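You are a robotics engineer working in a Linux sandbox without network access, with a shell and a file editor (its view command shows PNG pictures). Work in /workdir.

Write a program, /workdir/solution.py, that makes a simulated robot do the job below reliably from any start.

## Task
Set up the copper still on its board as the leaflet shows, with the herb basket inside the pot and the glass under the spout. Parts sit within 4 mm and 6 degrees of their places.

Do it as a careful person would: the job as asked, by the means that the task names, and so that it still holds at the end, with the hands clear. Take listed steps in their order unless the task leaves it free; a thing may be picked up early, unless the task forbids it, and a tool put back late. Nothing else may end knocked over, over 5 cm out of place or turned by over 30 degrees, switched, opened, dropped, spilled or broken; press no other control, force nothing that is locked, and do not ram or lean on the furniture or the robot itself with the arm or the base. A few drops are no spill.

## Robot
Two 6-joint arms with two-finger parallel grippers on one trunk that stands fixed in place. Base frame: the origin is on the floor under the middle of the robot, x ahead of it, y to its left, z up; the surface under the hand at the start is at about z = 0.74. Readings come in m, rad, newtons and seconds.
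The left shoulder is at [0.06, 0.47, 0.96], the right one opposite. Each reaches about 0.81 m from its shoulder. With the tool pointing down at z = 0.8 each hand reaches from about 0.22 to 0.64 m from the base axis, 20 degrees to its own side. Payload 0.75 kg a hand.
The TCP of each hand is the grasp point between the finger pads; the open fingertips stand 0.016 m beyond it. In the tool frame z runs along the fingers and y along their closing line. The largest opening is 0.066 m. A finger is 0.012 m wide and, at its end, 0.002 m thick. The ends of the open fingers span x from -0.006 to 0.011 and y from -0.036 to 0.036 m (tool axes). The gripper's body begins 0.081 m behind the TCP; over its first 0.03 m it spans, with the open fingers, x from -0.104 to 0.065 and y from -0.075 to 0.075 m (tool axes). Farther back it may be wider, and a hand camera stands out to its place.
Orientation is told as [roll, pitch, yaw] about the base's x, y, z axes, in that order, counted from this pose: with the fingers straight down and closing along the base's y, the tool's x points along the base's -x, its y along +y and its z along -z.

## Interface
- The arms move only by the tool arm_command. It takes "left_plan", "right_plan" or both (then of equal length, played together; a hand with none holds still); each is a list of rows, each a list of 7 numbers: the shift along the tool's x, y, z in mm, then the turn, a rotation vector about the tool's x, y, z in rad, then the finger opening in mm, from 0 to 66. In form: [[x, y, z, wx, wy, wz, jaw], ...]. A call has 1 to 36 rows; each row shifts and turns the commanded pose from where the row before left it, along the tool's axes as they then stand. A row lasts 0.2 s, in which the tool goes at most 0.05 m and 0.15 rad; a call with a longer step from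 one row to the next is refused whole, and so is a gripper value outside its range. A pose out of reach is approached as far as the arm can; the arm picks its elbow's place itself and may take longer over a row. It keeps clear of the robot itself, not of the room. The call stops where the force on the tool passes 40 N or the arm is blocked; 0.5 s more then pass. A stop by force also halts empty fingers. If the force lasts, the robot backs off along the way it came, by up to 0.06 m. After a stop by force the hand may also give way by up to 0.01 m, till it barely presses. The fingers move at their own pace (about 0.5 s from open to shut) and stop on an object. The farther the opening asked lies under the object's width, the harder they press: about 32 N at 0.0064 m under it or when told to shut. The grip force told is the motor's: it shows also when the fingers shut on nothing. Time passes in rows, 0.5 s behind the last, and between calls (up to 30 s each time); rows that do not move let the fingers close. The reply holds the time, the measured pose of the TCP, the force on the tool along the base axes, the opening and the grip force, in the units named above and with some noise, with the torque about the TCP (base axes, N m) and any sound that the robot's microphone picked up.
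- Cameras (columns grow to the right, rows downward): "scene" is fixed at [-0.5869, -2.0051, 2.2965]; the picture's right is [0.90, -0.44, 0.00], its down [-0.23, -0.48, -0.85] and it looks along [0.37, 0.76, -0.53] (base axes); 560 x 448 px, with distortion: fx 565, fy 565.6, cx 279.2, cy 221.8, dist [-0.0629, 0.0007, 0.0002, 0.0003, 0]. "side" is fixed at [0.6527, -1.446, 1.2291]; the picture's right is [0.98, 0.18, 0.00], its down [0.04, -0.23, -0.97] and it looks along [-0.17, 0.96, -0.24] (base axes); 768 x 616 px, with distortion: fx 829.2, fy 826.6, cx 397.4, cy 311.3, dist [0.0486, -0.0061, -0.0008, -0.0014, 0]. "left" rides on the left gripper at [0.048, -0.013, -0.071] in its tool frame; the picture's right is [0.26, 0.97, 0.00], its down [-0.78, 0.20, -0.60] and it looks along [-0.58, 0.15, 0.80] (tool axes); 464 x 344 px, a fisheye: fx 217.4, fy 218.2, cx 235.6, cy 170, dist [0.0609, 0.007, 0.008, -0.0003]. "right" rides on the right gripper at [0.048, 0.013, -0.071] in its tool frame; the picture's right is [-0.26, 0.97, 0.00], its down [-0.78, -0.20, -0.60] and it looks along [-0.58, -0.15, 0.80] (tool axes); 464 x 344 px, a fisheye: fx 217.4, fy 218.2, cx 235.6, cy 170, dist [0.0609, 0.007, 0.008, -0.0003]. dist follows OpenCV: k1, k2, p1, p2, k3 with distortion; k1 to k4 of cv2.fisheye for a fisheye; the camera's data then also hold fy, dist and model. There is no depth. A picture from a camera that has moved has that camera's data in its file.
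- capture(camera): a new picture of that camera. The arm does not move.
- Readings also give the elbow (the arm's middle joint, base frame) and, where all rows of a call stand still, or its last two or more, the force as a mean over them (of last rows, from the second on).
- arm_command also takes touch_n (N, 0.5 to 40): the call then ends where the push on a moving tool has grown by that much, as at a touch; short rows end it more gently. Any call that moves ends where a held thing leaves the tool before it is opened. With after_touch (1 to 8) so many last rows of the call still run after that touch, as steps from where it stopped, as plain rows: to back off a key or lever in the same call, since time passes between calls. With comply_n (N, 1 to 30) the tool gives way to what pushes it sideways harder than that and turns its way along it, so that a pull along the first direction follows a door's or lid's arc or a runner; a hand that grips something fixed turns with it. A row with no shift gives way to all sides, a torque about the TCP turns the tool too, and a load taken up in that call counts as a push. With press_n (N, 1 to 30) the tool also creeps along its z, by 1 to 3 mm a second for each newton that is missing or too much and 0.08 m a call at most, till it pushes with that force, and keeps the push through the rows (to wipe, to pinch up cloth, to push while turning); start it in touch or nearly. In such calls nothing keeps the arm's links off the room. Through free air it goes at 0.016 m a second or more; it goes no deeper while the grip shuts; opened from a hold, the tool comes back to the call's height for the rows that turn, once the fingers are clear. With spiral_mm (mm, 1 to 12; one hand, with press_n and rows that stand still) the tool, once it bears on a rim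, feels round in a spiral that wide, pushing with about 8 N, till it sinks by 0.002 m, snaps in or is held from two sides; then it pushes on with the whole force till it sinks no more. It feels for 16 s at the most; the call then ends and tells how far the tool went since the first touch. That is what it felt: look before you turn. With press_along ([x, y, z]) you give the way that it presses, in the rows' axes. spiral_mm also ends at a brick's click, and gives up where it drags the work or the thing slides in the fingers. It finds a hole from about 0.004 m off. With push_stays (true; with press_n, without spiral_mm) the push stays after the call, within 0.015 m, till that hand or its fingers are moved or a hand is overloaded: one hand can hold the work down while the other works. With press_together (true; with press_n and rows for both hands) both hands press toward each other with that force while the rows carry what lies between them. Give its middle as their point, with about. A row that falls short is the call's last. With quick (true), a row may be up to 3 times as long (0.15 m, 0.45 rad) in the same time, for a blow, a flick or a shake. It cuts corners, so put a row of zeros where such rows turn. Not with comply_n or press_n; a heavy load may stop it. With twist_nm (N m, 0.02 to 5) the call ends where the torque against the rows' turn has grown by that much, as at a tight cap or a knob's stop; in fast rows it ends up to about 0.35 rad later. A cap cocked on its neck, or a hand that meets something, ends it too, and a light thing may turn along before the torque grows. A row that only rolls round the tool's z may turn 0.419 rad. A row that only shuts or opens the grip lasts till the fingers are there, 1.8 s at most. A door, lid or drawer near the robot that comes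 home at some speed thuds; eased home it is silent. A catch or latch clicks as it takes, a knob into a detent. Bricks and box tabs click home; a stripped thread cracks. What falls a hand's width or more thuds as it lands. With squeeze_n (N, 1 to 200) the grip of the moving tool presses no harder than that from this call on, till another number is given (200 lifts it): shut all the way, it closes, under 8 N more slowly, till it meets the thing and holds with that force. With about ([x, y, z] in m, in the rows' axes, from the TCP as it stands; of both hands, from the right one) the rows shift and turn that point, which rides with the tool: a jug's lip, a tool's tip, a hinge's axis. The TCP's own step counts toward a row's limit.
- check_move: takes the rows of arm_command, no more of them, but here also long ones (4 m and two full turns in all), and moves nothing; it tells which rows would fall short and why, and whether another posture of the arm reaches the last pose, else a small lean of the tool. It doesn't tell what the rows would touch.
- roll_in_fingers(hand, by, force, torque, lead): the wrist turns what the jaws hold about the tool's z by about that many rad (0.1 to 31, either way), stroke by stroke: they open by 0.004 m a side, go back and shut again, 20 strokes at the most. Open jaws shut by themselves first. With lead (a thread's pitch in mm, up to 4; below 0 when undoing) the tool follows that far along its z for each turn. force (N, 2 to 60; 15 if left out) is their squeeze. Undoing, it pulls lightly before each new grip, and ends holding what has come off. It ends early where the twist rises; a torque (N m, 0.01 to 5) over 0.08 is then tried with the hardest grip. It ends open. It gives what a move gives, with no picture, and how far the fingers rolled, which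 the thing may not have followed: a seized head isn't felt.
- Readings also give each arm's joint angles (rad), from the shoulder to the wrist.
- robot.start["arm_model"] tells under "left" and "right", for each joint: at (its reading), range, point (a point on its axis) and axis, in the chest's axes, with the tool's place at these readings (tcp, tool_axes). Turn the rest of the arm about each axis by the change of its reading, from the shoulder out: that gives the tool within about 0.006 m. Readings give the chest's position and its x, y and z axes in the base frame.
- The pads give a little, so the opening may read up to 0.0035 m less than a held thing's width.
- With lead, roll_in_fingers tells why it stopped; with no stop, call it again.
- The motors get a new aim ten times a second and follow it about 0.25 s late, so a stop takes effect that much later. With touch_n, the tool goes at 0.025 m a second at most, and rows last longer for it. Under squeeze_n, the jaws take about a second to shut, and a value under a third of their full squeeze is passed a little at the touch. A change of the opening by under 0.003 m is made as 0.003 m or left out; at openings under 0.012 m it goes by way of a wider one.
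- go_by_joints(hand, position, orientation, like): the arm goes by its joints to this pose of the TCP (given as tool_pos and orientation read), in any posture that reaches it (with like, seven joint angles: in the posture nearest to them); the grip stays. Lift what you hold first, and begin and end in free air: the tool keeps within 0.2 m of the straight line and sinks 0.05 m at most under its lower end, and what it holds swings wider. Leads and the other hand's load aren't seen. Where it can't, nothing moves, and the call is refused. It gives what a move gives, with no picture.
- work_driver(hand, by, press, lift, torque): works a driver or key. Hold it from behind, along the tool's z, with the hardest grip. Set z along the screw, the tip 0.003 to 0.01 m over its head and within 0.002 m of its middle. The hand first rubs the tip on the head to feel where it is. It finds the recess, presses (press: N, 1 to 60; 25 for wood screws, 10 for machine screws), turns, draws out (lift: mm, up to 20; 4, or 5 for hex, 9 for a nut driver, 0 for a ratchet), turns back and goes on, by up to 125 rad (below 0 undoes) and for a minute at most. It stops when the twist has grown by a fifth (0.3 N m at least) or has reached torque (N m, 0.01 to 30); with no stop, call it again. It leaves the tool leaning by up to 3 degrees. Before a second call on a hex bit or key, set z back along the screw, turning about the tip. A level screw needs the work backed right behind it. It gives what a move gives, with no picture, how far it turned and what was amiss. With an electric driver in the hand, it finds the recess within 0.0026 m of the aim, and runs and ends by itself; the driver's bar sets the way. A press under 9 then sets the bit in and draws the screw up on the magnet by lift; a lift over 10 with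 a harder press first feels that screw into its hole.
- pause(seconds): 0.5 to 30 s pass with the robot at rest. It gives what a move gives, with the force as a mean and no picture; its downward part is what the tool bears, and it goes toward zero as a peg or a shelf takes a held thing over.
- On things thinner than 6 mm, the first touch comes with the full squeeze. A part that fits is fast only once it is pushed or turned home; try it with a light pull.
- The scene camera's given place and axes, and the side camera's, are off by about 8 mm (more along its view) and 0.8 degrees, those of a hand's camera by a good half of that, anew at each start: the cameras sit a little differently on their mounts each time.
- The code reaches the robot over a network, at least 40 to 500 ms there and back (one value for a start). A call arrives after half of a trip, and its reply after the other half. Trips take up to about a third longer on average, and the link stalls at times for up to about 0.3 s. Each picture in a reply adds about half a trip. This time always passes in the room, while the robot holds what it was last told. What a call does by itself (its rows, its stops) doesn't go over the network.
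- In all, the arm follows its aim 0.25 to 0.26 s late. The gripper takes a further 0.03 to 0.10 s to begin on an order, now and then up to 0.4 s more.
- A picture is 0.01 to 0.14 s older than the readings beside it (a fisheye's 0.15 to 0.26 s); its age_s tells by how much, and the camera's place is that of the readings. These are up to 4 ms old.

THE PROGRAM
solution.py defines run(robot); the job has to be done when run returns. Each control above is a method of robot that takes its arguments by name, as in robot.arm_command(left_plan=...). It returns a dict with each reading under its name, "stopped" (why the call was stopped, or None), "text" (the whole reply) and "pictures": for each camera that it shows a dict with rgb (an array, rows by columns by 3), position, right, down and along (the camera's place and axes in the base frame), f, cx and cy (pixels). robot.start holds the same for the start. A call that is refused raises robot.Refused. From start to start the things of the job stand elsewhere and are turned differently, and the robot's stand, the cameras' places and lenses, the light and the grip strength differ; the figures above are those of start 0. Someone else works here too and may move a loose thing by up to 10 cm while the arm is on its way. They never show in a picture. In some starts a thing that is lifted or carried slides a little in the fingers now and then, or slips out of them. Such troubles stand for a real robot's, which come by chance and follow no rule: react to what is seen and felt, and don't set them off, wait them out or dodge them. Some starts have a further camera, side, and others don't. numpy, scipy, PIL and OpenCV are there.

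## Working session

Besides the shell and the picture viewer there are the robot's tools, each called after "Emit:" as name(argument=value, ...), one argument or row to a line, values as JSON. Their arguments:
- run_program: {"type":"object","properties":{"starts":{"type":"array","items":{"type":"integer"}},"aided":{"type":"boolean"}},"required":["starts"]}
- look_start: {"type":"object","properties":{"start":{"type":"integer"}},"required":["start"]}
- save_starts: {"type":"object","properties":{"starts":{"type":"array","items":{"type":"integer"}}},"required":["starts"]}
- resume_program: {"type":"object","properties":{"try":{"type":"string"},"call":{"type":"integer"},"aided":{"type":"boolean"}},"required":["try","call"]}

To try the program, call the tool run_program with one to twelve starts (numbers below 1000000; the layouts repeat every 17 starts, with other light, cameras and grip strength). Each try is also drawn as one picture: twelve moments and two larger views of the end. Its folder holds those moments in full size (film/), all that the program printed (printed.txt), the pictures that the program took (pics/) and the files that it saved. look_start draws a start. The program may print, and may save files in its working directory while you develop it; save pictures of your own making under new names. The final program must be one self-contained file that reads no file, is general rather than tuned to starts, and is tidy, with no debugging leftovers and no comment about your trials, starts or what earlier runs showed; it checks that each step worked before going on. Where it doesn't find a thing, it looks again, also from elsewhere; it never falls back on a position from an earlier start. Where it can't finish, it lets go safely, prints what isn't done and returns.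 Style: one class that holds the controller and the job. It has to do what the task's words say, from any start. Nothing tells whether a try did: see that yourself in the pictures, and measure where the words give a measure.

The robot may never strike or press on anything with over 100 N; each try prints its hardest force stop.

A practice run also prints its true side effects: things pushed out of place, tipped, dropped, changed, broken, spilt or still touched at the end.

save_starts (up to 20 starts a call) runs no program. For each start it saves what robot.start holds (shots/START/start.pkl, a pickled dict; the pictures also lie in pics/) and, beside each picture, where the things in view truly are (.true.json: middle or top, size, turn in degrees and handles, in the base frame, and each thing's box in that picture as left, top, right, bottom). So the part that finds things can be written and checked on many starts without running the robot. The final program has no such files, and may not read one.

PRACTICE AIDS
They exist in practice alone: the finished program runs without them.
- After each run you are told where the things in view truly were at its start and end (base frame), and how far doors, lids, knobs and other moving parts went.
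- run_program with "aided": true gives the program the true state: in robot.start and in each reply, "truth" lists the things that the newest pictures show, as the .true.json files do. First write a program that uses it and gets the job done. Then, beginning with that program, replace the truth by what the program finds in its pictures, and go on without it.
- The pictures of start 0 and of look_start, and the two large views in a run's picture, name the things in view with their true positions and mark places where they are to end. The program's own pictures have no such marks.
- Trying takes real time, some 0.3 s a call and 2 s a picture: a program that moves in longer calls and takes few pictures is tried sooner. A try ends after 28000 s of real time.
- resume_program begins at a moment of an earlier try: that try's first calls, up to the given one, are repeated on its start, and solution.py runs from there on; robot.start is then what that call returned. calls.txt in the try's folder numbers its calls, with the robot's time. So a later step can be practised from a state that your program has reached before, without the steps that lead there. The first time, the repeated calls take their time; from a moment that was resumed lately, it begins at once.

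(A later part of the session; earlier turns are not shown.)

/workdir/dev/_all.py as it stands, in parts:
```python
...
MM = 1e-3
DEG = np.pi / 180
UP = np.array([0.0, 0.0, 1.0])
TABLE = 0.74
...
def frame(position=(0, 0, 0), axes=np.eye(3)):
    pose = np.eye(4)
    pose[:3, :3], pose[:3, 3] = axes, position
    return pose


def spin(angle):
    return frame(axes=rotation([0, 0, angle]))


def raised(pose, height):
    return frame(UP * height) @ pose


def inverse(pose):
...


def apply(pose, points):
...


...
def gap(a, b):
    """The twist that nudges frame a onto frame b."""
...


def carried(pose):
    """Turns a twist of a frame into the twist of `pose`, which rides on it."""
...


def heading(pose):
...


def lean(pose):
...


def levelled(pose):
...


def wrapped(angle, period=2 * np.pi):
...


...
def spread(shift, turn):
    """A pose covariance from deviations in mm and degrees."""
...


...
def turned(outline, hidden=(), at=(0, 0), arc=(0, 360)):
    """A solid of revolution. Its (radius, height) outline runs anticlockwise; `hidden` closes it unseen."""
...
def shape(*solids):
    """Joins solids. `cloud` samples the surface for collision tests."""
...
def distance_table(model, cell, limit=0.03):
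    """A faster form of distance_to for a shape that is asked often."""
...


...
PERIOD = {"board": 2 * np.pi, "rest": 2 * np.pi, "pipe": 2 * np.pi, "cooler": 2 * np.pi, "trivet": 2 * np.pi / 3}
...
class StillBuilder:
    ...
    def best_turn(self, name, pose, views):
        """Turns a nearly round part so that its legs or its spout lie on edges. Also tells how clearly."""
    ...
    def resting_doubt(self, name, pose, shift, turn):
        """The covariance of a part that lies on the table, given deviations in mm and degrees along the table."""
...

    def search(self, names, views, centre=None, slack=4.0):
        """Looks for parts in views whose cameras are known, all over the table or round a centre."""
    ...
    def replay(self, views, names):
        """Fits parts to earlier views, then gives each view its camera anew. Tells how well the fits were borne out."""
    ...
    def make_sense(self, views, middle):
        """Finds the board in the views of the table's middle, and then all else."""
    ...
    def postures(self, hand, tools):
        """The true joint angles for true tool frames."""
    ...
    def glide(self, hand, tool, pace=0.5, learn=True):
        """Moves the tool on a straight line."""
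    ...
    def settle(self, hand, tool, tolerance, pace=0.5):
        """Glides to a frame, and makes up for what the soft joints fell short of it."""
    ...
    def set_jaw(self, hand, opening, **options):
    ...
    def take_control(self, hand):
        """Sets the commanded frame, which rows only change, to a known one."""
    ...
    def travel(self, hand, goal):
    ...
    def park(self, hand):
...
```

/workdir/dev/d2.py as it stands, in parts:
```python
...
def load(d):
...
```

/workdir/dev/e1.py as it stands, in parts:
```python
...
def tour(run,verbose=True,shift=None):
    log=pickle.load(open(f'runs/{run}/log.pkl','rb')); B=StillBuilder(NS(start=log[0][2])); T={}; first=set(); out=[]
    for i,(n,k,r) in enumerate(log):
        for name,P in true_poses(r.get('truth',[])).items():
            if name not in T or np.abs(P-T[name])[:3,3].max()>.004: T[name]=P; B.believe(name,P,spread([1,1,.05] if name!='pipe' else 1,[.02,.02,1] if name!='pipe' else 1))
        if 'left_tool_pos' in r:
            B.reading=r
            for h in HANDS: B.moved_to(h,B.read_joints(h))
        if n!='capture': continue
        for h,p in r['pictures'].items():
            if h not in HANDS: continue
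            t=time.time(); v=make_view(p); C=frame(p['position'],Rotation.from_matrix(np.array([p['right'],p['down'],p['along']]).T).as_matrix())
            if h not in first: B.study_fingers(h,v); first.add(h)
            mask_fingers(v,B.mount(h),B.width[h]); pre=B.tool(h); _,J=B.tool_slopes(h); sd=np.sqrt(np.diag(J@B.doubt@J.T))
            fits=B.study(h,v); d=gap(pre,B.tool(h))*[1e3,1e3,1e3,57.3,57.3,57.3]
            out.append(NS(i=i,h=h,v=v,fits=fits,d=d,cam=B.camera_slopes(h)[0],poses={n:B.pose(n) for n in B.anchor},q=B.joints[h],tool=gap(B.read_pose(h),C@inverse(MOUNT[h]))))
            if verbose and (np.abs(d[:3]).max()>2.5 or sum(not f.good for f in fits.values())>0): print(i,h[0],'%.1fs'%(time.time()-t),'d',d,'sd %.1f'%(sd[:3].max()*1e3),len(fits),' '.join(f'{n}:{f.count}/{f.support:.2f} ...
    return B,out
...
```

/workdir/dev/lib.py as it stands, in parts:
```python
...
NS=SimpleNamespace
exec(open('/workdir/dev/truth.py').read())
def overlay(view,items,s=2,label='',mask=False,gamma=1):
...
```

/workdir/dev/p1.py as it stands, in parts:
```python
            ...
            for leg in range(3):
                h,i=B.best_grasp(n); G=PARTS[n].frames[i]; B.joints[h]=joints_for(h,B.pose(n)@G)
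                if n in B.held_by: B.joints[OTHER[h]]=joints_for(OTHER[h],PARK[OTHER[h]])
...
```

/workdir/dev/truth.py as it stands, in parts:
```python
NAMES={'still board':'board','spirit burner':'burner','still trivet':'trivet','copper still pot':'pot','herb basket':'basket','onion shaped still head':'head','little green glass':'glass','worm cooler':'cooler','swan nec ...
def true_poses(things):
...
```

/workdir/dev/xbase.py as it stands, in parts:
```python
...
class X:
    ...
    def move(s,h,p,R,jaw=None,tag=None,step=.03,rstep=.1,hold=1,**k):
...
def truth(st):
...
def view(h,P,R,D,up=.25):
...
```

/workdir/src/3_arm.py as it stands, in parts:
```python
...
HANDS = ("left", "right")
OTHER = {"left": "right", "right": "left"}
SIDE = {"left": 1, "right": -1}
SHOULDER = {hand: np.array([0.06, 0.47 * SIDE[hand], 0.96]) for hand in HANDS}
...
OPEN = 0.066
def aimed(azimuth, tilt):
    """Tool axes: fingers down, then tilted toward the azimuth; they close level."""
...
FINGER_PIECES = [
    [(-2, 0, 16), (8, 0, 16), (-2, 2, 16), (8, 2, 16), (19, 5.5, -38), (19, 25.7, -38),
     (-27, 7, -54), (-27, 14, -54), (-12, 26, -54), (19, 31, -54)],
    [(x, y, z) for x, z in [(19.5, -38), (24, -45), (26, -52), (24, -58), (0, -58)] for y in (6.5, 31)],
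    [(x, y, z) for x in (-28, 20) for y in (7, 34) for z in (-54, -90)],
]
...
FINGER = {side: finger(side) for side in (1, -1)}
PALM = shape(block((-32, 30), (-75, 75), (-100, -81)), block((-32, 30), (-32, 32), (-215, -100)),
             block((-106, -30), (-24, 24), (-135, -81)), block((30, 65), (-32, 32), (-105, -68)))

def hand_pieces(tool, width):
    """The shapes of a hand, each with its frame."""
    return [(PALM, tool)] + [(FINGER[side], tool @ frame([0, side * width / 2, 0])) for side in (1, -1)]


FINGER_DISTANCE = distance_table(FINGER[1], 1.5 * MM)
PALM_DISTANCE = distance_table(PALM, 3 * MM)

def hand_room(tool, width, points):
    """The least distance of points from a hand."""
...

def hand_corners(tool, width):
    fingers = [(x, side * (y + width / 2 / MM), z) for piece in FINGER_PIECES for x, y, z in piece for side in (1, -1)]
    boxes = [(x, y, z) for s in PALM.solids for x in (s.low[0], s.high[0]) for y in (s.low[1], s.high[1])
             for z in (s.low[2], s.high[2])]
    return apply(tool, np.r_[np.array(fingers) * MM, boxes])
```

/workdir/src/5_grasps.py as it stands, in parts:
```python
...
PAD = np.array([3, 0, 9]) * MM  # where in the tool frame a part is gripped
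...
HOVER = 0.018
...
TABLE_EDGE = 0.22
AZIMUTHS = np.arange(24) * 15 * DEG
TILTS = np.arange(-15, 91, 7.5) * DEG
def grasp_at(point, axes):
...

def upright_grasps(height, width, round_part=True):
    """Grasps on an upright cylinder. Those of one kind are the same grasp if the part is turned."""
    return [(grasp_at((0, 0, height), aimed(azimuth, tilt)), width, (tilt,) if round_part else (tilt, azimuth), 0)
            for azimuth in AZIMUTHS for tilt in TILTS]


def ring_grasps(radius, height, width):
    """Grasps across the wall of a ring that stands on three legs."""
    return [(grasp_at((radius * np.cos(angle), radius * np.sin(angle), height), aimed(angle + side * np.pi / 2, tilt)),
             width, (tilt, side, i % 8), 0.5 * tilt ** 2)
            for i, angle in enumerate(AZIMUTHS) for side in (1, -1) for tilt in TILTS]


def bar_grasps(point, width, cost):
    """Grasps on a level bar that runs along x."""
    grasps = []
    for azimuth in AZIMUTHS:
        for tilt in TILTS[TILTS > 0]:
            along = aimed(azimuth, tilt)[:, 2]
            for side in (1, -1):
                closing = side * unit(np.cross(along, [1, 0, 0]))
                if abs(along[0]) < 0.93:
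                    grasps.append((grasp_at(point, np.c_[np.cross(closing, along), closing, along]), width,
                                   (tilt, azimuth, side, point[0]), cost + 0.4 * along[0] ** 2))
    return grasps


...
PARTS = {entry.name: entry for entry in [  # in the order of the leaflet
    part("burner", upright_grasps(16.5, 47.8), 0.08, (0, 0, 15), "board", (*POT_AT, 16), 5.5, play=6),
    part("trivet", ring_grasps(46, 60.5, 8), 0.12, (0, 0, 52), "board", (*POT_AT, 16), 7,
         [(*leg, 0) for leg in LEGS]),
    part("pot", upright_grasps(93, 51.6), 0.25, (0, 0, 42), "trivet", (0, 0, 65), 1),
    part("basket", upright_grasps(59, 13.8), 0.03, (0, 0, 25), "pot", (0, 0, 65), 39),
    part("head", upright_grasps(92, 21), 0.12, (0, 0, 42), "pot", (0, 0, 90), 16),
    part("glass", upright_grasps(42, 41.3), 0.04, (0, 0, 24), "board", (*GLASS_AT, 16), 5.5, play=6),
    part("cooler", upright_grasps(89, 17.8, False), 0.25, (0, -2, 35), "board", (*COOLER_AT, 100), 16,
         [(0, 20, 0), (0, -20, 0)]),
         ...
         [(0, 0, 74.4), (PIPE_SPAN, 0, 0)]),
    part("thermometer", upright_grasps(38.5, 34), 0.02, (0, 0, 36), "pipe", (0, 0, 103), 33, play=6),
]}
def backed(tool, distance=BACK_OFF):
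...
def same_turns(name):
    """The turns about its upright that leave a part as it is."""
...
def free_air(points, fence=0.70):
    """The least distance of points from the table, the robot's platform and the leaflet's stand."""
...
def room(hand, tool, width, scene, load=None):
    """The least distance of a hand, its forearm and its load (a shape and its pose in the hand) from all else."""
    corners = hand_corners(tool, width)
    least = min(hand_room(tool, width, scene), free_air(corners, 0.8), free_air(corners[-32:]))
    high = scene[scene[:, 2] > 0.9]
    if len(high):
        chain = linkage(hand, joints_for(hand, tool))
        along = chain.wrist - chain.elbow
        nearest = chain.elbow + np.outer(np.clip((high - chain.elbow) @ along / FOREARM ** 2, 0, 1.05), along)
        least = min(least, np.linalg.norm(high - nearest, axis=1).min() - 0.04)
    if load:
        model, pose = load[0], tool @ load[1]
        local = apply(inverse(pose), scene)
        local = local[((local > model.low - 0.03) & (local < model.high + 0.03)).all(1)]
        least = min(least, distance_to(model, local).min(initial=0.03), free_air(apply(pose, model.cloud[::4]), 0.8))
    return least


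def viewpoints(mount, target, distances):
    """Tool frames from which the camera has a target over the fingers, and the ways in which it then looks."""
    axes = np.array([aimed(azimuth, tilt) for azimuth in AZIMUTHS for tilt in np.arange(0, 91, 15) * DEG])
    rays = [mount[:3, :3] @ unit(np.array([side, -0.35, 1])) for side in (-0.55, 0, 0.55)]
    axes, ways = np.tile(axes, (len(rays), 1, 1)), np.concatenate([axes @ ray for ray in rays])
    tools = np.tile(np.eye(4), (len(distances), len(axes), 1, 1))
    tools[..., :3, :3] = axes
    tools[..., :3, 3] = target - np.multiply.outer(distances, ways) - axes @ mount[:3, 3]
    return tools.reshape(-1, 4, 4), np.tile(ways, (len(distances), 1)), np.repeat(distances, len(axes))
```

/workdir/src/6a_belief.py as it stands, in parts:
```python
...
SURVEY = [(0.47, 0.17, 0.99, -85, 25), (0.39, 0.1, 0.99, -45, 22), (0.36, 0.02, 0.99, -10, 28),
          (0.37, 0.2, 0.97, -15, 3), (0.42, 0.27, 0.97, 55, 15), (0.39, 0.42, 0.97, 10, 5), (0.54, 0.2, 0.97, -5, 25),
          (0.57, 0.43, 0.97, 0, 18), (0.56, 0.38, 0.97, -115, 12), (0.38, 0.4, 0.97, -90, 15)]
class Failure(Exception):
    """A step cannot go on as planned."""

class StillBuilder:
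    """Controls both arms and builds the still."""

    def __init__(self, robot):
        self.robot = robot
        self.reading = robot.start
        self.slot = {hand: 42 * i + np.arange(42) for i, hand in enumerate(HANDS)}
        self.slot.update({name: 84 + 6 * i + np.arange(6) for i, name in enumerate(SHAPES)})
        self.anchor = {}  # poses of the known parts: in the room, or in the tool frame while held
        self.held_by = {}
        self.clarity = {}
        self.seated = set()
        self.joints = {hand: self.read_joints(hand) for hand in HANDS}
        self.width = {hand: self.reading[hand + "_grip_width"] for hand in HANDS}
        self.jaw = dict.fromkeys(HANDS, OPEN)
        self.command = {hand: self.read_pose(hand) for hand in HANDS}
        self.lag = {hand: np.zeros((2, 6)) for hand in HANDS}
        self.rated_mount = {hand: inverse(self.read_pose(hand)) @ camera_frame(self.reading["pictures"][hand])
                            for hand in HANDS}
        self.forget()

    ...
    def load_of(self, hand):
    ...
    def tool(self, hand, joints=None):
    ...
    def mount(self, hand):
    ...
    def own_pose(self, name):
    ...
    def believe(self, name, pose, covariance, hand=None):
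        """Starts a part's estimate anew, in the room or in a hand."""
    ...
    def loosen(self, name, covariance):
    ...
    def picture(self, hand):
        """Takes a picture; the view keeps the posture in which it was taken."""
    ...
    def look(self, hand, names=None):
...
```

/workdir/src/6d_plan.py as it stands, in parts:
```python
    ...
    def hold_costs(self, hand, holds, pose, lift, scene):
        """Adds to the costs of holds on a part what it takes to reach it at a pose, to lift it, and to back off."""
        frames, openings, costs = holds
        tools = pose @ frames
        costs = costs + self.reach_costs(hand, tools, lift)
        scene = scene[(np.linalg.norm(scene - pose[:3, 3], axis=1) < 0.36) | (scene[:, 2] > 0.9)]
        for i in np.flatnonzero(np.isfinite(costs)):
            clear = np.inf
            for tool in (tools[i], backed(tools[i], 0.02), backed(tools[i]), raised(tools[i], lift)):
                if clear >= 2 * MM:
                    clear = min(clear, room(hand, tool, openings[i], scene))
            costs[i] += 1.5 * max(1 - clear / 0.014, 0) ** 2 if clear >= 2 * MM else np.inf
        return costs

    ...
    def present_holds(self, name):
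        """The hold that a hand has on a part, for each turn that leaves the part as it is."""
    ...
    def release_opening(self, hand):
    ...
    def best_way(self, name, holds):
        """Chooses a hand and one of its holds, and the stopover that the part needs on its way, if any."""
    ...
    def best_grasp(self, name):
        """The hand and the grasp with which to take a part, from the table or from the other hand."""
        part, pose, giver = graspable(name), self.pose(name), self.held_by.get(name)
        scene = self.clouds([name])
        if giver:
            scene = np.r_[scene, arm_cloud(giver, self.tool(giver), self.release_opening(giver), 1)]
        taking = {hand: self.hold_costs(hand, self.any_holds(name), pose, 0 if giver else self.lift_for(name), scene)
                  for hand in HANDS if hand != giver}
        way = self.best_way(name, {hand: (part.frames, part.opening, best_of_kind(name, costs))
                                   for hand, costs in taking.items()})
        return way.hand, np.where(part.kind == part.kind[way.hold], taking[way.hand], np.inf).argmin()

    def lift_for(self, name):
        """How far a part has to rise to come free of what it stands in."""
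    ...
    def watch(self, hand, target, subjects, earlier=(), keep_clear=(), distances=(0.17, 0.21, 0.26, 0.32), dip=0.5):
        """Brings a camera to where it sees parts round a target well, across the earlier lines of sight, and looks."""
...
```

View /workdir/dev/a.png

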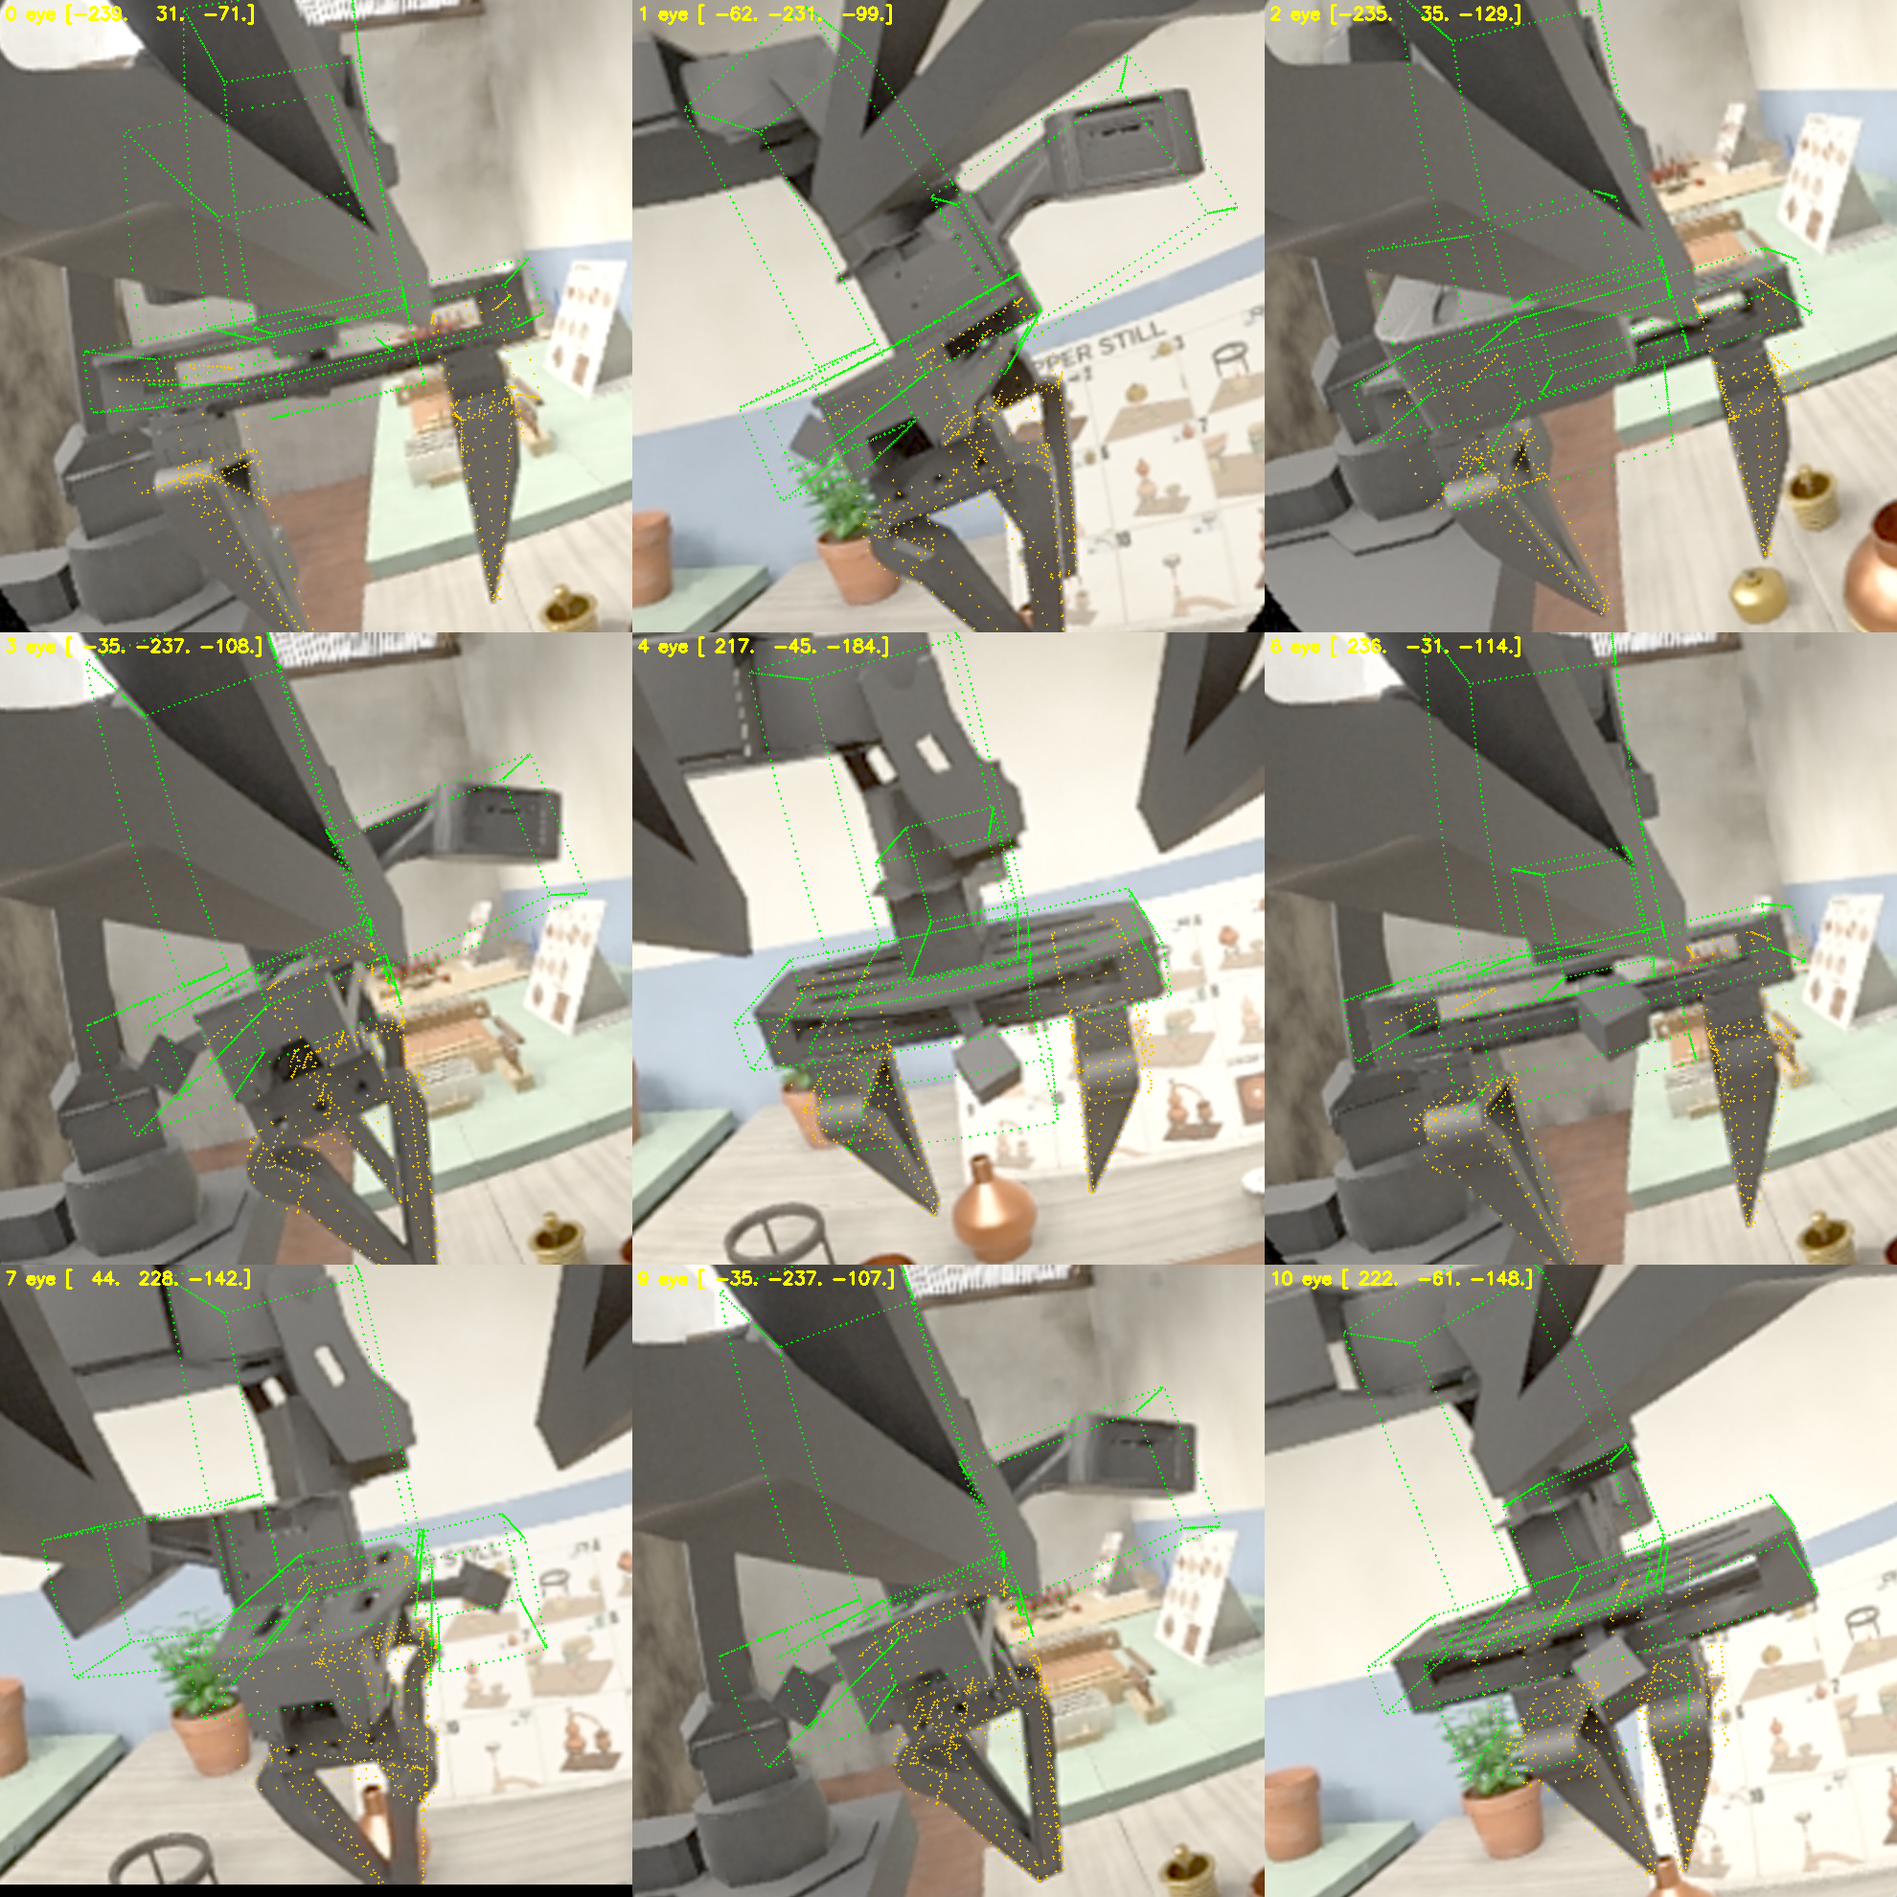

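```bash
cd /workdir && python - <<'E'
p='src/3_arm.py'; s=open(p).read()
i=s.index('PALM = shape('); j=s.index('\n\n\ndef hand_pieces')
s=s[:i]+'''PALM_PIECES = [  # the rail, the wrist, the camera on its bracket, and the fisheye
    [(x, y, z) for x in (-32, 28) for y in (-75, 75) for z in (-100, -81)],
    [(x, y, z) for x in (-32, 28) for y in (-30, 30) for z in (-215, -100)],
    [(x, y, z) for x, z in [(-30, -112), (-30, -146), (-100, -100), (-112, -128), (-75, -146)] for y in (-23, 23)],
    [(x, y, z) for x, z in [(66, -79), (56, -66), (28, -80), (28, -90), (50, -89)] for y in (-24, 24)],
]
PALM = shape(*map(convex, PALM_PIECES))
PALM_CORNERS = np.concatenate(PALM_PIECES) * MM
FINGER_CORNERS = np.concatenate(FINGER_PIECES) * MM'''+s[j:]
i=s.index('def hand_corners')
s=s[:i]+'''def finger_corners(width):
    corners = FINGER_CORNERS + [0, width / 2, 0]
    return np.r_[corners, corners * [1, -1, 1]]
'''
s=s.replace("PALM_DISTANCE = distance_table(PALM, 3 * MM)","PALM_DISTANCE = distance_table(PALM, 2 * MM)")
open(p,'w').write(s)
p='src/5_grasps.py'; s=open(p).read()
s=s.replace('''    corners = hand_corners(tool, width)
    least = min(hand_room(tool, width, scene), free_air(corners, 0.8), free_air(corners[-32:]))
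''','''    least = min(hand_room(tool, width, scene), free_air(apply(tool, finger_corners(width)), 0.8),
                free_air(apply(tool, PALM_CORNERS)))
''')
s=s.replace('''def upright_grasps(height, width, round_part=True):
    """Grasps on an upright cylinder. Those of one kind are the same grasp if the part is turned."""
    return [(grasp_at((0, 0, height), aimed(azimuth, tilt)), width, (tilt,) if round_part else (tilt, azimuth), 0)
            for azimuth in AZIMUTHS for tilt in TILTS]
''','''def upright_grasps(height, width, cost=0.0, round_part=True):
    """Grasps on an upright cylinder. Those of one kind are the same grasp if the part is turned."""
    return [(grasp_at((0, 0, height), aimed(azimuth, tilt)), width, (height, tilt, round_part or azimuth), cost)
            for azimuth in AZIMUTHS for tilt in TILTS]
''')
s=s.replace("AZIMUTHS = np.arange(24) * 15 * DEG","AZIMUTHS = np.arange(0, 360, 7.5) * DEG")
s=s.replace("(tilt, side, i % 8)","(tilt, side, i % (len(AZIMUTHS) // 3))")
s=s.replace("for azimuth in AZIMUTHS for tilt in np.arange(0, 91, 15) * DEG]","for azimuth in AZIMUTHS[::2] for tilt in TILTS[2::2]]")
s=s.replace("upright_grasps(16.5, 47.8)","upright_grasps(20, 47.8) + upright_grasps(24, 47.8, 0.5)")
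s=s.replace("upright_grasps(42, 41.3)","upright_grasps(46, 41.3) + upright_grasps(54, 42.3, 0.4)")
s=s.replace("upright_grasps(89, 17.8, False)","upright_grasps(90, 17.8, round_part=False)")
s=s.replace("upright_grasps(38.5, 34)","upright_grasps(40, 34)")
s=s.replace("for azimuth in AZIMUTHS:\n        for tilt in TILTS[TILTS > 0]:","for azimuth in AZIMUTHS[::2]:\n        for tilt in TILTS[TILTS > 0]:")
open(p,'w').write(s)
p='src/6d_plan.py'; s=open(p).read()
s=s.replace('''        for i in np.flatnonzero(np.isfinite(costs)):
            clear = np.inf
''','''        tested, found = np.zeros(len(costs), bool), np.full(len(costs), np.inf)
        for i in np.argsort(costs)[:np.isfinite(costs).sum()]:
            if costs[i] > found[kinds[i]]:
                continue
            clear = np.inf
''') if False else s
open(p,'w').write(s)
E
cat > src/6e_job.py <<'E'

    # ------------------------------------------------------------ looking for things

    def survey(self):
        """Looks all over the table with both hands and finds everything anew."""
        views = []
        for hand in HANDS:
            self.jaw[hand] = OPEN
            self.park(hand)
        for hand in HANDS:
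            for x, y, z, azimuth, tilt in SURVEY:
                self.travel(hand, frame([x, y * SIDE[hand], z], aimed(azimuth * SIDE[hand] * DEG, tilt * DEG)))
                views.append(self.picture(hand))
            self.park(hand)
        self.make_sense(views, views[:3] + views[len(SURVEY):][:3])

    def nearest_free_hand(self, point):
        return min((hand for hand in HANDS if not self.load_of(hand)), key=lambda hand: np.linalg.norm(SHOULDER[hand] - point))

    def look_round(self, hand, target, subjects, count, distances=(0.22, 0.27, 0.33), dip=0.8):
        views = []
        for _ in range(count):
            views.append(self.watch(hand, target, subjects, [view.way for view in views[-2:]], distances=distances, dip=dip))
        return views

    def find_again(self, name):
        """Looks for a part round the place where it was last seen."""
        centre = self.pose(name)[:3, 3]
        del self.anchor[name]
        self.held_by.pop(name, None)
        hand = self.nearest_free_hand(centre)
        views = self.look_round(hand, centre, [], 3, (0.3, 0.35, 0.4), 1.0)
        self.search([name], views, centre)
        if name not in self.anchor:
            raise Failure(f"the {name} is lost")
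        self.replay(views, [name])

    def make_out_spout(self):
        """Looks at the cooler from all sides until it is clear where its spout points."""
        views = []
        while self.clarity["cooler"] < 15:
            if len(views) == 6:
                raise Failure("the cooler's spout cannot be made out")
            middle = apply(self.pose("cooler"), UP * 0.03)
            views.append(self.watch(self.nearest_free_hand(middle), middle, ["cooler"], [view.way for view in views],
                                    dip=0.7))
            pose, self.clarity["cooler"] = self.best_turn("cooler", self.pose("cooler"), views)
            self.believe("cooler", pose, self.resting_doubt("cooler", pose, 2, 4))

    def sees(self, hand, name):
        fit = self.look(hand).fits.get(name)
        return bool(fit and fit.good)

    def confirm(self, hand, name):
        """Makes sure that a part is where it is thought to be, or near it."""
        if self.sees(hand, name):
            return
        self.loosen(name, self.play_of(name, 4, 4))
        if not self.sees(hand, name):
            raise Lost(name)

    def play_of(self, name, shift, turn):
        """The covariance of a part that may have shifted and turned by so many mm and degrees."""
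        if name not in self.held_by:
            return self.resting_doubt(name, self.pose(name), shift, turn)
        about_pads = carried(frame(-PAD) @ self.own_pose(name))
        return about_pads @ spread([shift, 0.3 * shift, shift], [0.4 * turn, turn, 0.4 * turn]) @ about_pads.T

    # ------------------------------------------------------------ handling

    def pick(self, hand, name, index):
        """Takes a part from the table, from its seat or from the other hand."""
        part, giver, lift = PARTS[name], self.held_by.get(name), self.lift_for(name)
        grasp = part.frames[index]
        if not giver:
            self.park(OTHER[hand])
        self.jaw[hand] = part.opening[index]
        self.travel(hand, backed(self.pose(name) @ grasp))
        self.confirm(hand, name)
        self.settle(hand, backed(self.pose(name) @ grasp, 0.024), 2 * MM)
        self.confirm(hand, name)
        self.settle(hand, self.pose(name) @ grasp, 1.2 * MM)
        self.confirm(hand, name)
        if np.linalg.norm(gap(self.tool(hand), self.pose(name) @ grasp)[:3]) > 1.5 * MM:
            self.settle(hand, self.pose(name) @ grasp, MM)
        in_hand = inverse(self.tool(hand)) @ self.pose(name)
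        self.set_jaw(hand, 0)
        if not -7 * MM < self.width[hand] - part.width[index] < 3 * MM:
            self.set_jaw(hand, part.opening[index])
            self.glide(hand, backed(self.tool(hand)))
            raise Failure(f"the fingers did not close on the {name}")
        self.believe(name, in_hand, spread(0.5, 0.5), hand)
        self.seated.discard(name)
        if giver:
            self.set_jaw(giver, self.release_opening(giver))
            self.glide(giver, backed(self.tool(giver)))
        else:
            self.glide(hand, raised(self.tool(hand), lift), learn=False)
        self.loosen(name, self.play_of(name, 1.5, 5))
        self.confirm(hand, name)

    def check_hold(self, hand, name):
        """Finds out how a part sits in the fingers after a move."""
        if self.width[hand] < PARTS[name].width.min() - 8 * MM or self.width[hand] < 1.5 * MM:
            raise Lost(name)
        self.loosen(name, self.play_of(name, 0.5, 1.5))
        self.confirm(hand, name)

    def lined_up(self, name, target):
        """The pose of a held part, leaning as it does, at which its leads are where they are at the target."""
        pose, leads = self.pose(name), PARTS[name].leads
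        now, wanted = apply(pose, leads), apply(target, leads)
        a, b = ((points - points.mean(0))[:, :2] @ [1, 1j] for points in (now, wanted))
        return frame(wanted.mean(0)) @ spin(np.angle((b * a.conj()).sum())) @ frame(-now.mean(0)) @ pose

    def offset(self, name, target):
        """How far a part's leads are beside their places at the target, and how far above them."""
        misses = apply(self.pose(name), PARTS[name].leads) - apply(target, PARTS[name].leads)
        return np.linalg.norm(misses[:, :2], axis=1).max(), misses[:, 2].max()

    def bring(self, hand, name, target, tolerance, upright=False, **options):
        goal = target if upright else self.lined_up(name, target)
        self.settle(hand, goal @ inverse(self.own_pose(name)), tolerance, **options)
        self.loosen(name, self.play_of(name, 0.1, 0.3))

    def insert(self, hand, name, turn):
        """Lowers a held part into its seat while the other hand's camera watches."""
        part, watcher = PARTS[name], OTHER[hand]
        subjects = [name, part.support] + ["cooler"] * (name == "pipe")

        def above(height):
            return raised(self.seat(name) @ turn, height)

        self.travel(hand, above(part.entry + HOVER) @ inverse(self.own_pose(name)))
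        self.check_hold(hand, name)
        mouth = apply(above(part.entry + 0.004), part.leads).mean(0)
        last = above(0) @ inverse(self.own_pose(name))
        ways = []
        for height in (0.009, 0.004):
            ways.append(self.watch(watcher, mouth, subjects, ways, [last, backed(last)]).way)
            self.bring(hand, name, above(part.entry + height), MM, upright=True)
            self.look(hand)
        for _ in range(3):
            for _ in range(5):
                self.look(watcher)
                beside, over = self.offset(name, above(part.entry))
                if beside < 0.6 * MM and over < 5 * MM:
                    break
                self.bring(hand, name, above(part.entry + 0.003), 0.5 * MM)
                self.look(hand)
            if self.lower(hand, name, above):
                return self.let_go(hand, name)
            self.bring(hand, name, above(part.entry + 0.005), MM, upright=True)
            self.check_hold(hand, name)
        raise Failure(f"the {name} does not go into its seat")

    def lower(self, hand, name, above):
        """Lowers a part step by step; tells whether it went down to its seat."""
        entry = PARTS[name].entry
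        heights = np.linspace(max(entry - 0.004, 0), 0, int(entry / 0.015) + 2) if entry > 0.008 else [0]
        for height in heights:
            self.glide(hand, self.lined_up(name, above(height)) @ inverse(self.own_pose(name)), 0.2, learn=False)
            self.loosen(name, self.play_of(name, 1, 1.5))
            self.look(hand)
            self.look(OTHER[hand])
            beside, over = self.offset(name, above(height))
            if beside > 2.5 * MM or over > 3 * MM:
                return False
        return True

    def let_go(self, hand, name):
        pose = levelled(self.pose(name))
        self.set_jaw(hand, self.release_opening(hand))
        self.believe(name, pose, spread(1.5, [1, 1, 2]))
        self.look(hand)
        self.glide(hand, backed(self.tool(hand)))
        self.look(hand)

    def set_down(self, hand, name, pose):
        """Stands a held part on the table."""
        self.travel(hand, raised(pose, HOVER) @ inverse(self.own_pose(name)))
        self.check_hold(hand, name)
        self.bring(hand, name, raised(pose, 0.005), MM, upright=True)
        self.look(hand)
        self.glide(hand, self.lined_up(name, pose) @ inverse(self.own_pose(name)), 0.2, learn=False)
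        self.let_go(hand, name)

    def deliver(self, name):
        """Takes a held part to its seat, or as far as a stopover."""
        hand = self.held_by[name]
        self.park(OTHER[hand])
        holds = self.present_holds(name)
        way = self.best_way(name, {hand: holds})
        turn = same_turns(name)[way.hold]
        if way.stopover is None:
            self.insert(hand, name, turn)
            self.look(OTHER[hand])
        elif way.stopover[2, 3] < TABLE + 0.02:
            self.set_down(hand, name, way.stopover @ turn)
        else:
            self.travel(hand, way.stopover @ holds[0][way.hold])
            self.check_hold(hand, name)
            self.pick(*self.best_grasp(name))

    def is_home(self, name):
        if name in self.held_by or name not in self.anchor:
            return False
        seat, pose = self.seat(name), self.pose(name)
        turn = wrapped(heading(pose) - heading(seat), PERIOD[name]) if name in PERIOD else 0
        return np.linalg.norm(pose[:3, 3] - seat[:3, 3]) < 3 * MM and abs(turn) < 4 * DEG and lean(pose) < 4 * DEG

    def install(self, name):
        troubles = 0
        while not self.is_home(name):
            try:
                if name in self.held_by:
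                    self.deliver(name)
                    continue
                if name == "cooler":
                    self.make_out_spout()
                self.pick(*self.best_grasp(name))
            except Lost as lost:
                self.find_again(lost.args[0])
            troubles += 1
            if troubles > 4:
                raise Failure(f"the {name} is not in its place")
        self.seated.add(name)

    def build(self):
        for hand in HANDS:
            self.take_control(hand)
        self.survey()
        for name in PARTS:
            self.install(name)
        for hand in HANDS:
            self.park(hand)


def run(robot):
    StillBuilder(robot).build()
E
python - <<'E'
p='/workdir/src/6a_belief.py'; s=open(p).read()
s=s.replace('''

class StillBuilder''','''

class Lost(Failure):
    """A part is not where it was thought to be."""


class StillBuilder''',1)
open(p,'w').write(s)
p='/workdir/src/6d_plan.py'; s=open(p).read()
s=s.replace("return way.hand, np.where(part.kind","return way.hand, name, np.where(part.kind")
open(p,'w').write(s)
p='/workdir/dev/p1.py'; s=open(p).read()
s=s.replace("h,i=B.best_grasp(n)","h,_,i=B.best_grasp(n)")
open(p,'w').write(s)
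E
cat > dev/tail_log.py <<'E'
import pickle,time,os,traceback
np.set_printoptions(precision=1,suppress=True,linewidth=200)
exec(open('/workdir/dev/truth.py').read())
CFG=dict(resume=None,until=None)
exec(open('/workdir/dev/cfg.py').read())
LOG=open('log.txt','w',buffering=1); T0=time.time(); os.makedirs('v',exist_ok=True); os.makedirs('st',exist_ok=True)
class Tap:
    def __init__(s,r): s.r=r; s.start=r.start; s.n=0; s.Refused=r.Refused; s.truth={}; s.fresh={}; s.t=0; s.take(r.start)
    def take(s,r):
        s.t=r.get('t',s.t)
        if r.get('pictures') and 'truth' in r:
            P=true_poses(r['truth']); s.fresh={NAMES[t['name']]:(t,P[NAMES[t['name']]]) for t in r['truth'] if t['name'] in NAMES}; s.truth.update(s.fresh)
    def __getattr__(s,k):
        def f(**a):
            r=getattr(s.r,k)(**a); s.n+=1; s.take(r)
            extra=[l for l in r['text'].split('\n') if not l.startswith(('left_','right_','t:','chest','head pan','taken')) and 'joints allow' not in l and l.strip()]
            if r.get('stopped') or extra: say('   !!',r.get('stopped'),extra)
            return r
        return f
def say(*a): print(f'{TAP.n} t{TAP.t:.0f}',*a,file=LOG)
def V(x,k=1e3): return '('+' '.join(f'{v*k:.1f}' for v in np.ravel(x))+')'
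def wrap(name,before=None,after=None):
    f=getattr(StillBuilder,name)
    def g(B,*a,**k):
        if before: before(B,*a,**k)
        try: r=f(B,*a,**k)
        except Failure as e: say('  FAIL in',name,repr(e)); raise
        if after: after(B,r,*a,**k)
        return r
    setattr(StillBuilder,name,g)
def tilt_of(T): return np.degrees(np.arccos(-T[2,2]))
def after_look(B,v,hand,names=None):
    n=getattr(B,'active',None); s=f' look {hand[0]} '+' '.join(f"{m[:4]}{'' if f.good else '?'}{f.support*100:.0f}"+(f'/{f.surprise:.0f}' if f.surprise>4.5 else '') for m,f in v.fits.items())
    if n in B.anchor:
        P=B.pose(n)
        if n in B.held_by: s+=f' | grip {V(apply(inverse(B.own_pose(n)),PAD))} w{B.width[B.held_by[n]]*1e3:.1f}'
        if all(m in B.anchor for m in [PARTS[n].support]+['cooler']*(n=='pipe')):
            S=B.seat(n)
            if np.linalg.norm((P-S)[:3,3])<.07: s+=f' | seat {V((P-S)[:3,3])}'+(f' yaw {np.degrees(wrapped(heading(P)-heading(S),PERIOD[n])):.1f}' if n in PERIOD else '')
        s+=f' lean {np.degrees(lean(P)):.1f}'
        if n in TAP.fresh: t,Q=TAP.fresh[n]; s+=f" | true z{Q[2,3]*1e3:.0f} tilt {t['tilt']} d{V((P-Q)[:3,3])}"
    say(s)
    L=dict(v.lens); L['rgb']=cv2.imencode('.png',L['rgb'])[1]
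    pickle.dump(dict(lens=L,hand=hand,camera=v.camera,mount=B.mount(hand),poses={m:B.pose(m) for m in B.anchor},tools={h:B.tool(h) for h in HANDS},width=dict(B.width),joints=v.joints,truth=TAP.fresh,fits={m:(f.support,f.count,f.good,f.pose) for m,f in v.fits.items()},active=n),open(f'v/{TAP.n}.pkl','wb'))
def save(B,tag): pickle.dump(({k:v for k,v in B.__dict__.items() if k not in('robot',)},TAP.n,TAP.truth),open(f'st/{tag}.pkl','wb'))
def before_install(B,name):
    B.active=name
    if not B.is_home(name): save(B,name); say('=====',name,f'wall {time.time()-T0:.0f}')
    if CFG['until']==name: raise SystemExit
def after_drive(B,r,hand,stages,*a,**k):
    e=gap(stages[-1][-1],B.tool(hand)); F=B.reading[hand+'_force']
    if np.linalg.norm(e[:3])>.0025 or np.linalg.norm(F)>25 or CFG.get('moves'): say(f'   drive {hand[0]} {len(stages)} err {V(B.tool(hand)[:3,:3]@e[:3])} {np.degrees(np.linalg.norm(e[3:])):.1f}deg F{V(F,1)}')
wrap('look',after=after_look); wrap('install',before_install); wrap('drive',after=after_drive)
wrap('pick',lambda B,h,n,i:say('PICK',h,n,f'tilt {tilt_of(B.pose(n)@PARTS[n].frames[i]):.0f} at',V(apply(PARTS[n].frames[i],PAD)),'from',V(B.pose(n)[:3,3],100),'q',V(B.postures(h,B.pose(n)@PARTS[n].frames[i]),1)))
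wrap('set_jaw',after=lambda B,r,h,o,**k:say(f'  jaw {h[0]} {o*1e3:.0f} -> {B.width[h]*1e3:.1f} F',B.reading[h+'_grip_force']))
wrap('watch',after=lambda B,v,h,t,*a,**k:say(f'  watch az {np.degrees(np.arctan2(v.way[1],v.way[0])):.0f} dip {np.degrees(np.arcsin(-v.way[2])):.0f} d {np.linalg.norm(v.camera[:3,3]-t):.2f}'))
for m in ('insert','lower','set_down','find_again','let_go','survey'): wrap(m,lambda B,*a,m=m,**k:say(m.upper(),*[x for x in a if isinstance(x,str)]))
def run(robot):
    global TAP
    TAP=Tap(robot); B=StillBuilder.__new__(StillBuilder)
    if CFG['resume']:
        D,TAP.n,TAP.truth=pickle.load(open(CFG['resume'],'rb')); B.__dict__.update(D); B.robot=TAP
        StillBuilder.take_control=lambda *a:None; first=StillBuilder.survey
        def skip(B): StillBuilder.survey=first
        StillBuilder.survey=skip
    else: B.__init__(TAP)
    try: B.build()
    except SystemExit: pass
    except BaseException: traceback.print_exc(file=LOG); print(traceback.format_exc()[-300:])
    save(B,'end'); say('END',f'wall {time.time()-T0:.0f}'); print('home:',sum(B.is_home(n) for n in PARTS if PARTS[n].support in B.anchor),f'wall {time.time()-T0:.0f}')
E
echo "" > dev/cfg.py; python dev/build.py tail_log.py; python dev/p1.py 1; python dev/p2.py 5:burner 4:burner 7:glass 11:glass 10:glass 12:thermometer
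```

```text
1 15s burn l30:0.7 | triv l30:0.0 | pot l38:0.0 | bask l45:0.1 | head l45:0.0 | glas r45:0.5 | cool r45:0.1 | pipe r38:0.1 | ther r30:0.0
5:burner src [0.33 0.14 0.74] -32.0 seat [0.62 0.02 0.76] 176.0
   src left 1049 640 tilts [0, 8, 15, 23, 30, 38, 45, 52, 53, 60] best room (array([17., 30., 30., 30.]), 0)
   src right 160 36 tilts [23, 30, 38, 45, 52, 53, 60] best room (array([15.77, 16.  , 16.  , 16.  ]), 52)
   seat left 51 8 tilts [45, 52, 60] best room (array([ 8.95, 16.76, 24.  , 20.  ]), 60)
   seat right 4 0 tilts [] best room (array([-0.37,  8.  , 12.  ,  8.  ]), 68)
4:burner src [0.58 0.18 0.74] 67.0 seat [ 0.58 -0.04  0.76] 164.0
   src left 540 320 tilts [0, 8, 15, 23, 30, 38, 45, 52, 60] best room (array([17., 30., 30., 30.]), 0)
   src right 0 0 tilts [] best room 
   seat left 36 1 tilts [60] best room (array([ 8.,  8., 10.,  8.]), 60)
   seat right 193 87 tilts [23, 30, 38, 45, 52, 53, 60, 68] best room (array([ 9.5, 22. , 30. , 22. ]), 23)
7:glass src [ 0.51 -0.27  0.74] -163.0 seat [0.64 0.02 0.76] 2.0
   src left 0 0 tilts [] best room 
   src right 995 853 tilts [0, 8, 15, 23, 30, 38, 45, 53, 60, 68, 75, 82] best room (array([30., 30., 30., 30.]), 15)
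   seat left 67 0 tilts [] best room (array([-7.17, -5.29, -0.  , -5.04]), 45)
   seat right 7 0 tilts [] best room (array([-4.  ,  2.  ,  9.5 ,  1.54]), 60)
11:glass src [ 0.66 -0.28  0.74] -116.0 seat [ 0.51 -0.13  0.76] 2.0
   src left 0 0 tilts [] best room 
   src right 345 3 tilts [15] best room (array([ 2.51, 10.5 , 16.5 , 13.5 ]), 15)
   seat left 25 0 tilts [] best room (array([-9.  , -8.  , -9.  , -8.17]), 52)
   seat right 768 278 tilts [0, 8, 15, 23, 30, 38, 45, 52, 60, 68, 75, 82, 90] best room (array([25.03, 28.  , 30.  , 23.86]), 15)
10:glass src [ 0.3  -0.06  0.74] -118.0 seat [0.52 0.07 0.76] 85.0
   src left 679 62 tilts [0, 8, 15, 23, 30, 38, 45, 52, 60, 68, 75, 82] best room (array([11.15, 12.67, 12.  , 11.15]), 52)
   src right 1024 58 tilts [0, 8, 15, 23, 30, 52, 60, 68, 75, 82] best room (array([ 9.21, 10.  , 10.  , 10.  ]), 0)
   seat left 488 16 tilts [8, 15] best room (array([11.  , 14.66, 17.71, 16.92]), 8)
   seat right 120 0 tilts [] best room (array([-7.17, -5.29, -0.  , -5.04]), 45)
12:thermometer src [ 0.61 -0.12  0.74] 2.0 seat [0.49 0.02 1.02] -90.0
   src left 0 0 tilts [] best room 
   src right 114 4 tilts [38, 45, 52, 60] best room (array([ 4., 12., 24.,  8.]), 60)
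   seat left 103 103 tilts [38, 45, 52, 60, 68, 75, 82, 90] best room (array([17.49, 16.38, 30.  , 30.  ]), 75)
   seat right 82 65 tilts [45, 52, 53, 60, 68, 75, 82, 90] best room (array([17.14, 16.52, 30.  , 30.  ]), 60)
```

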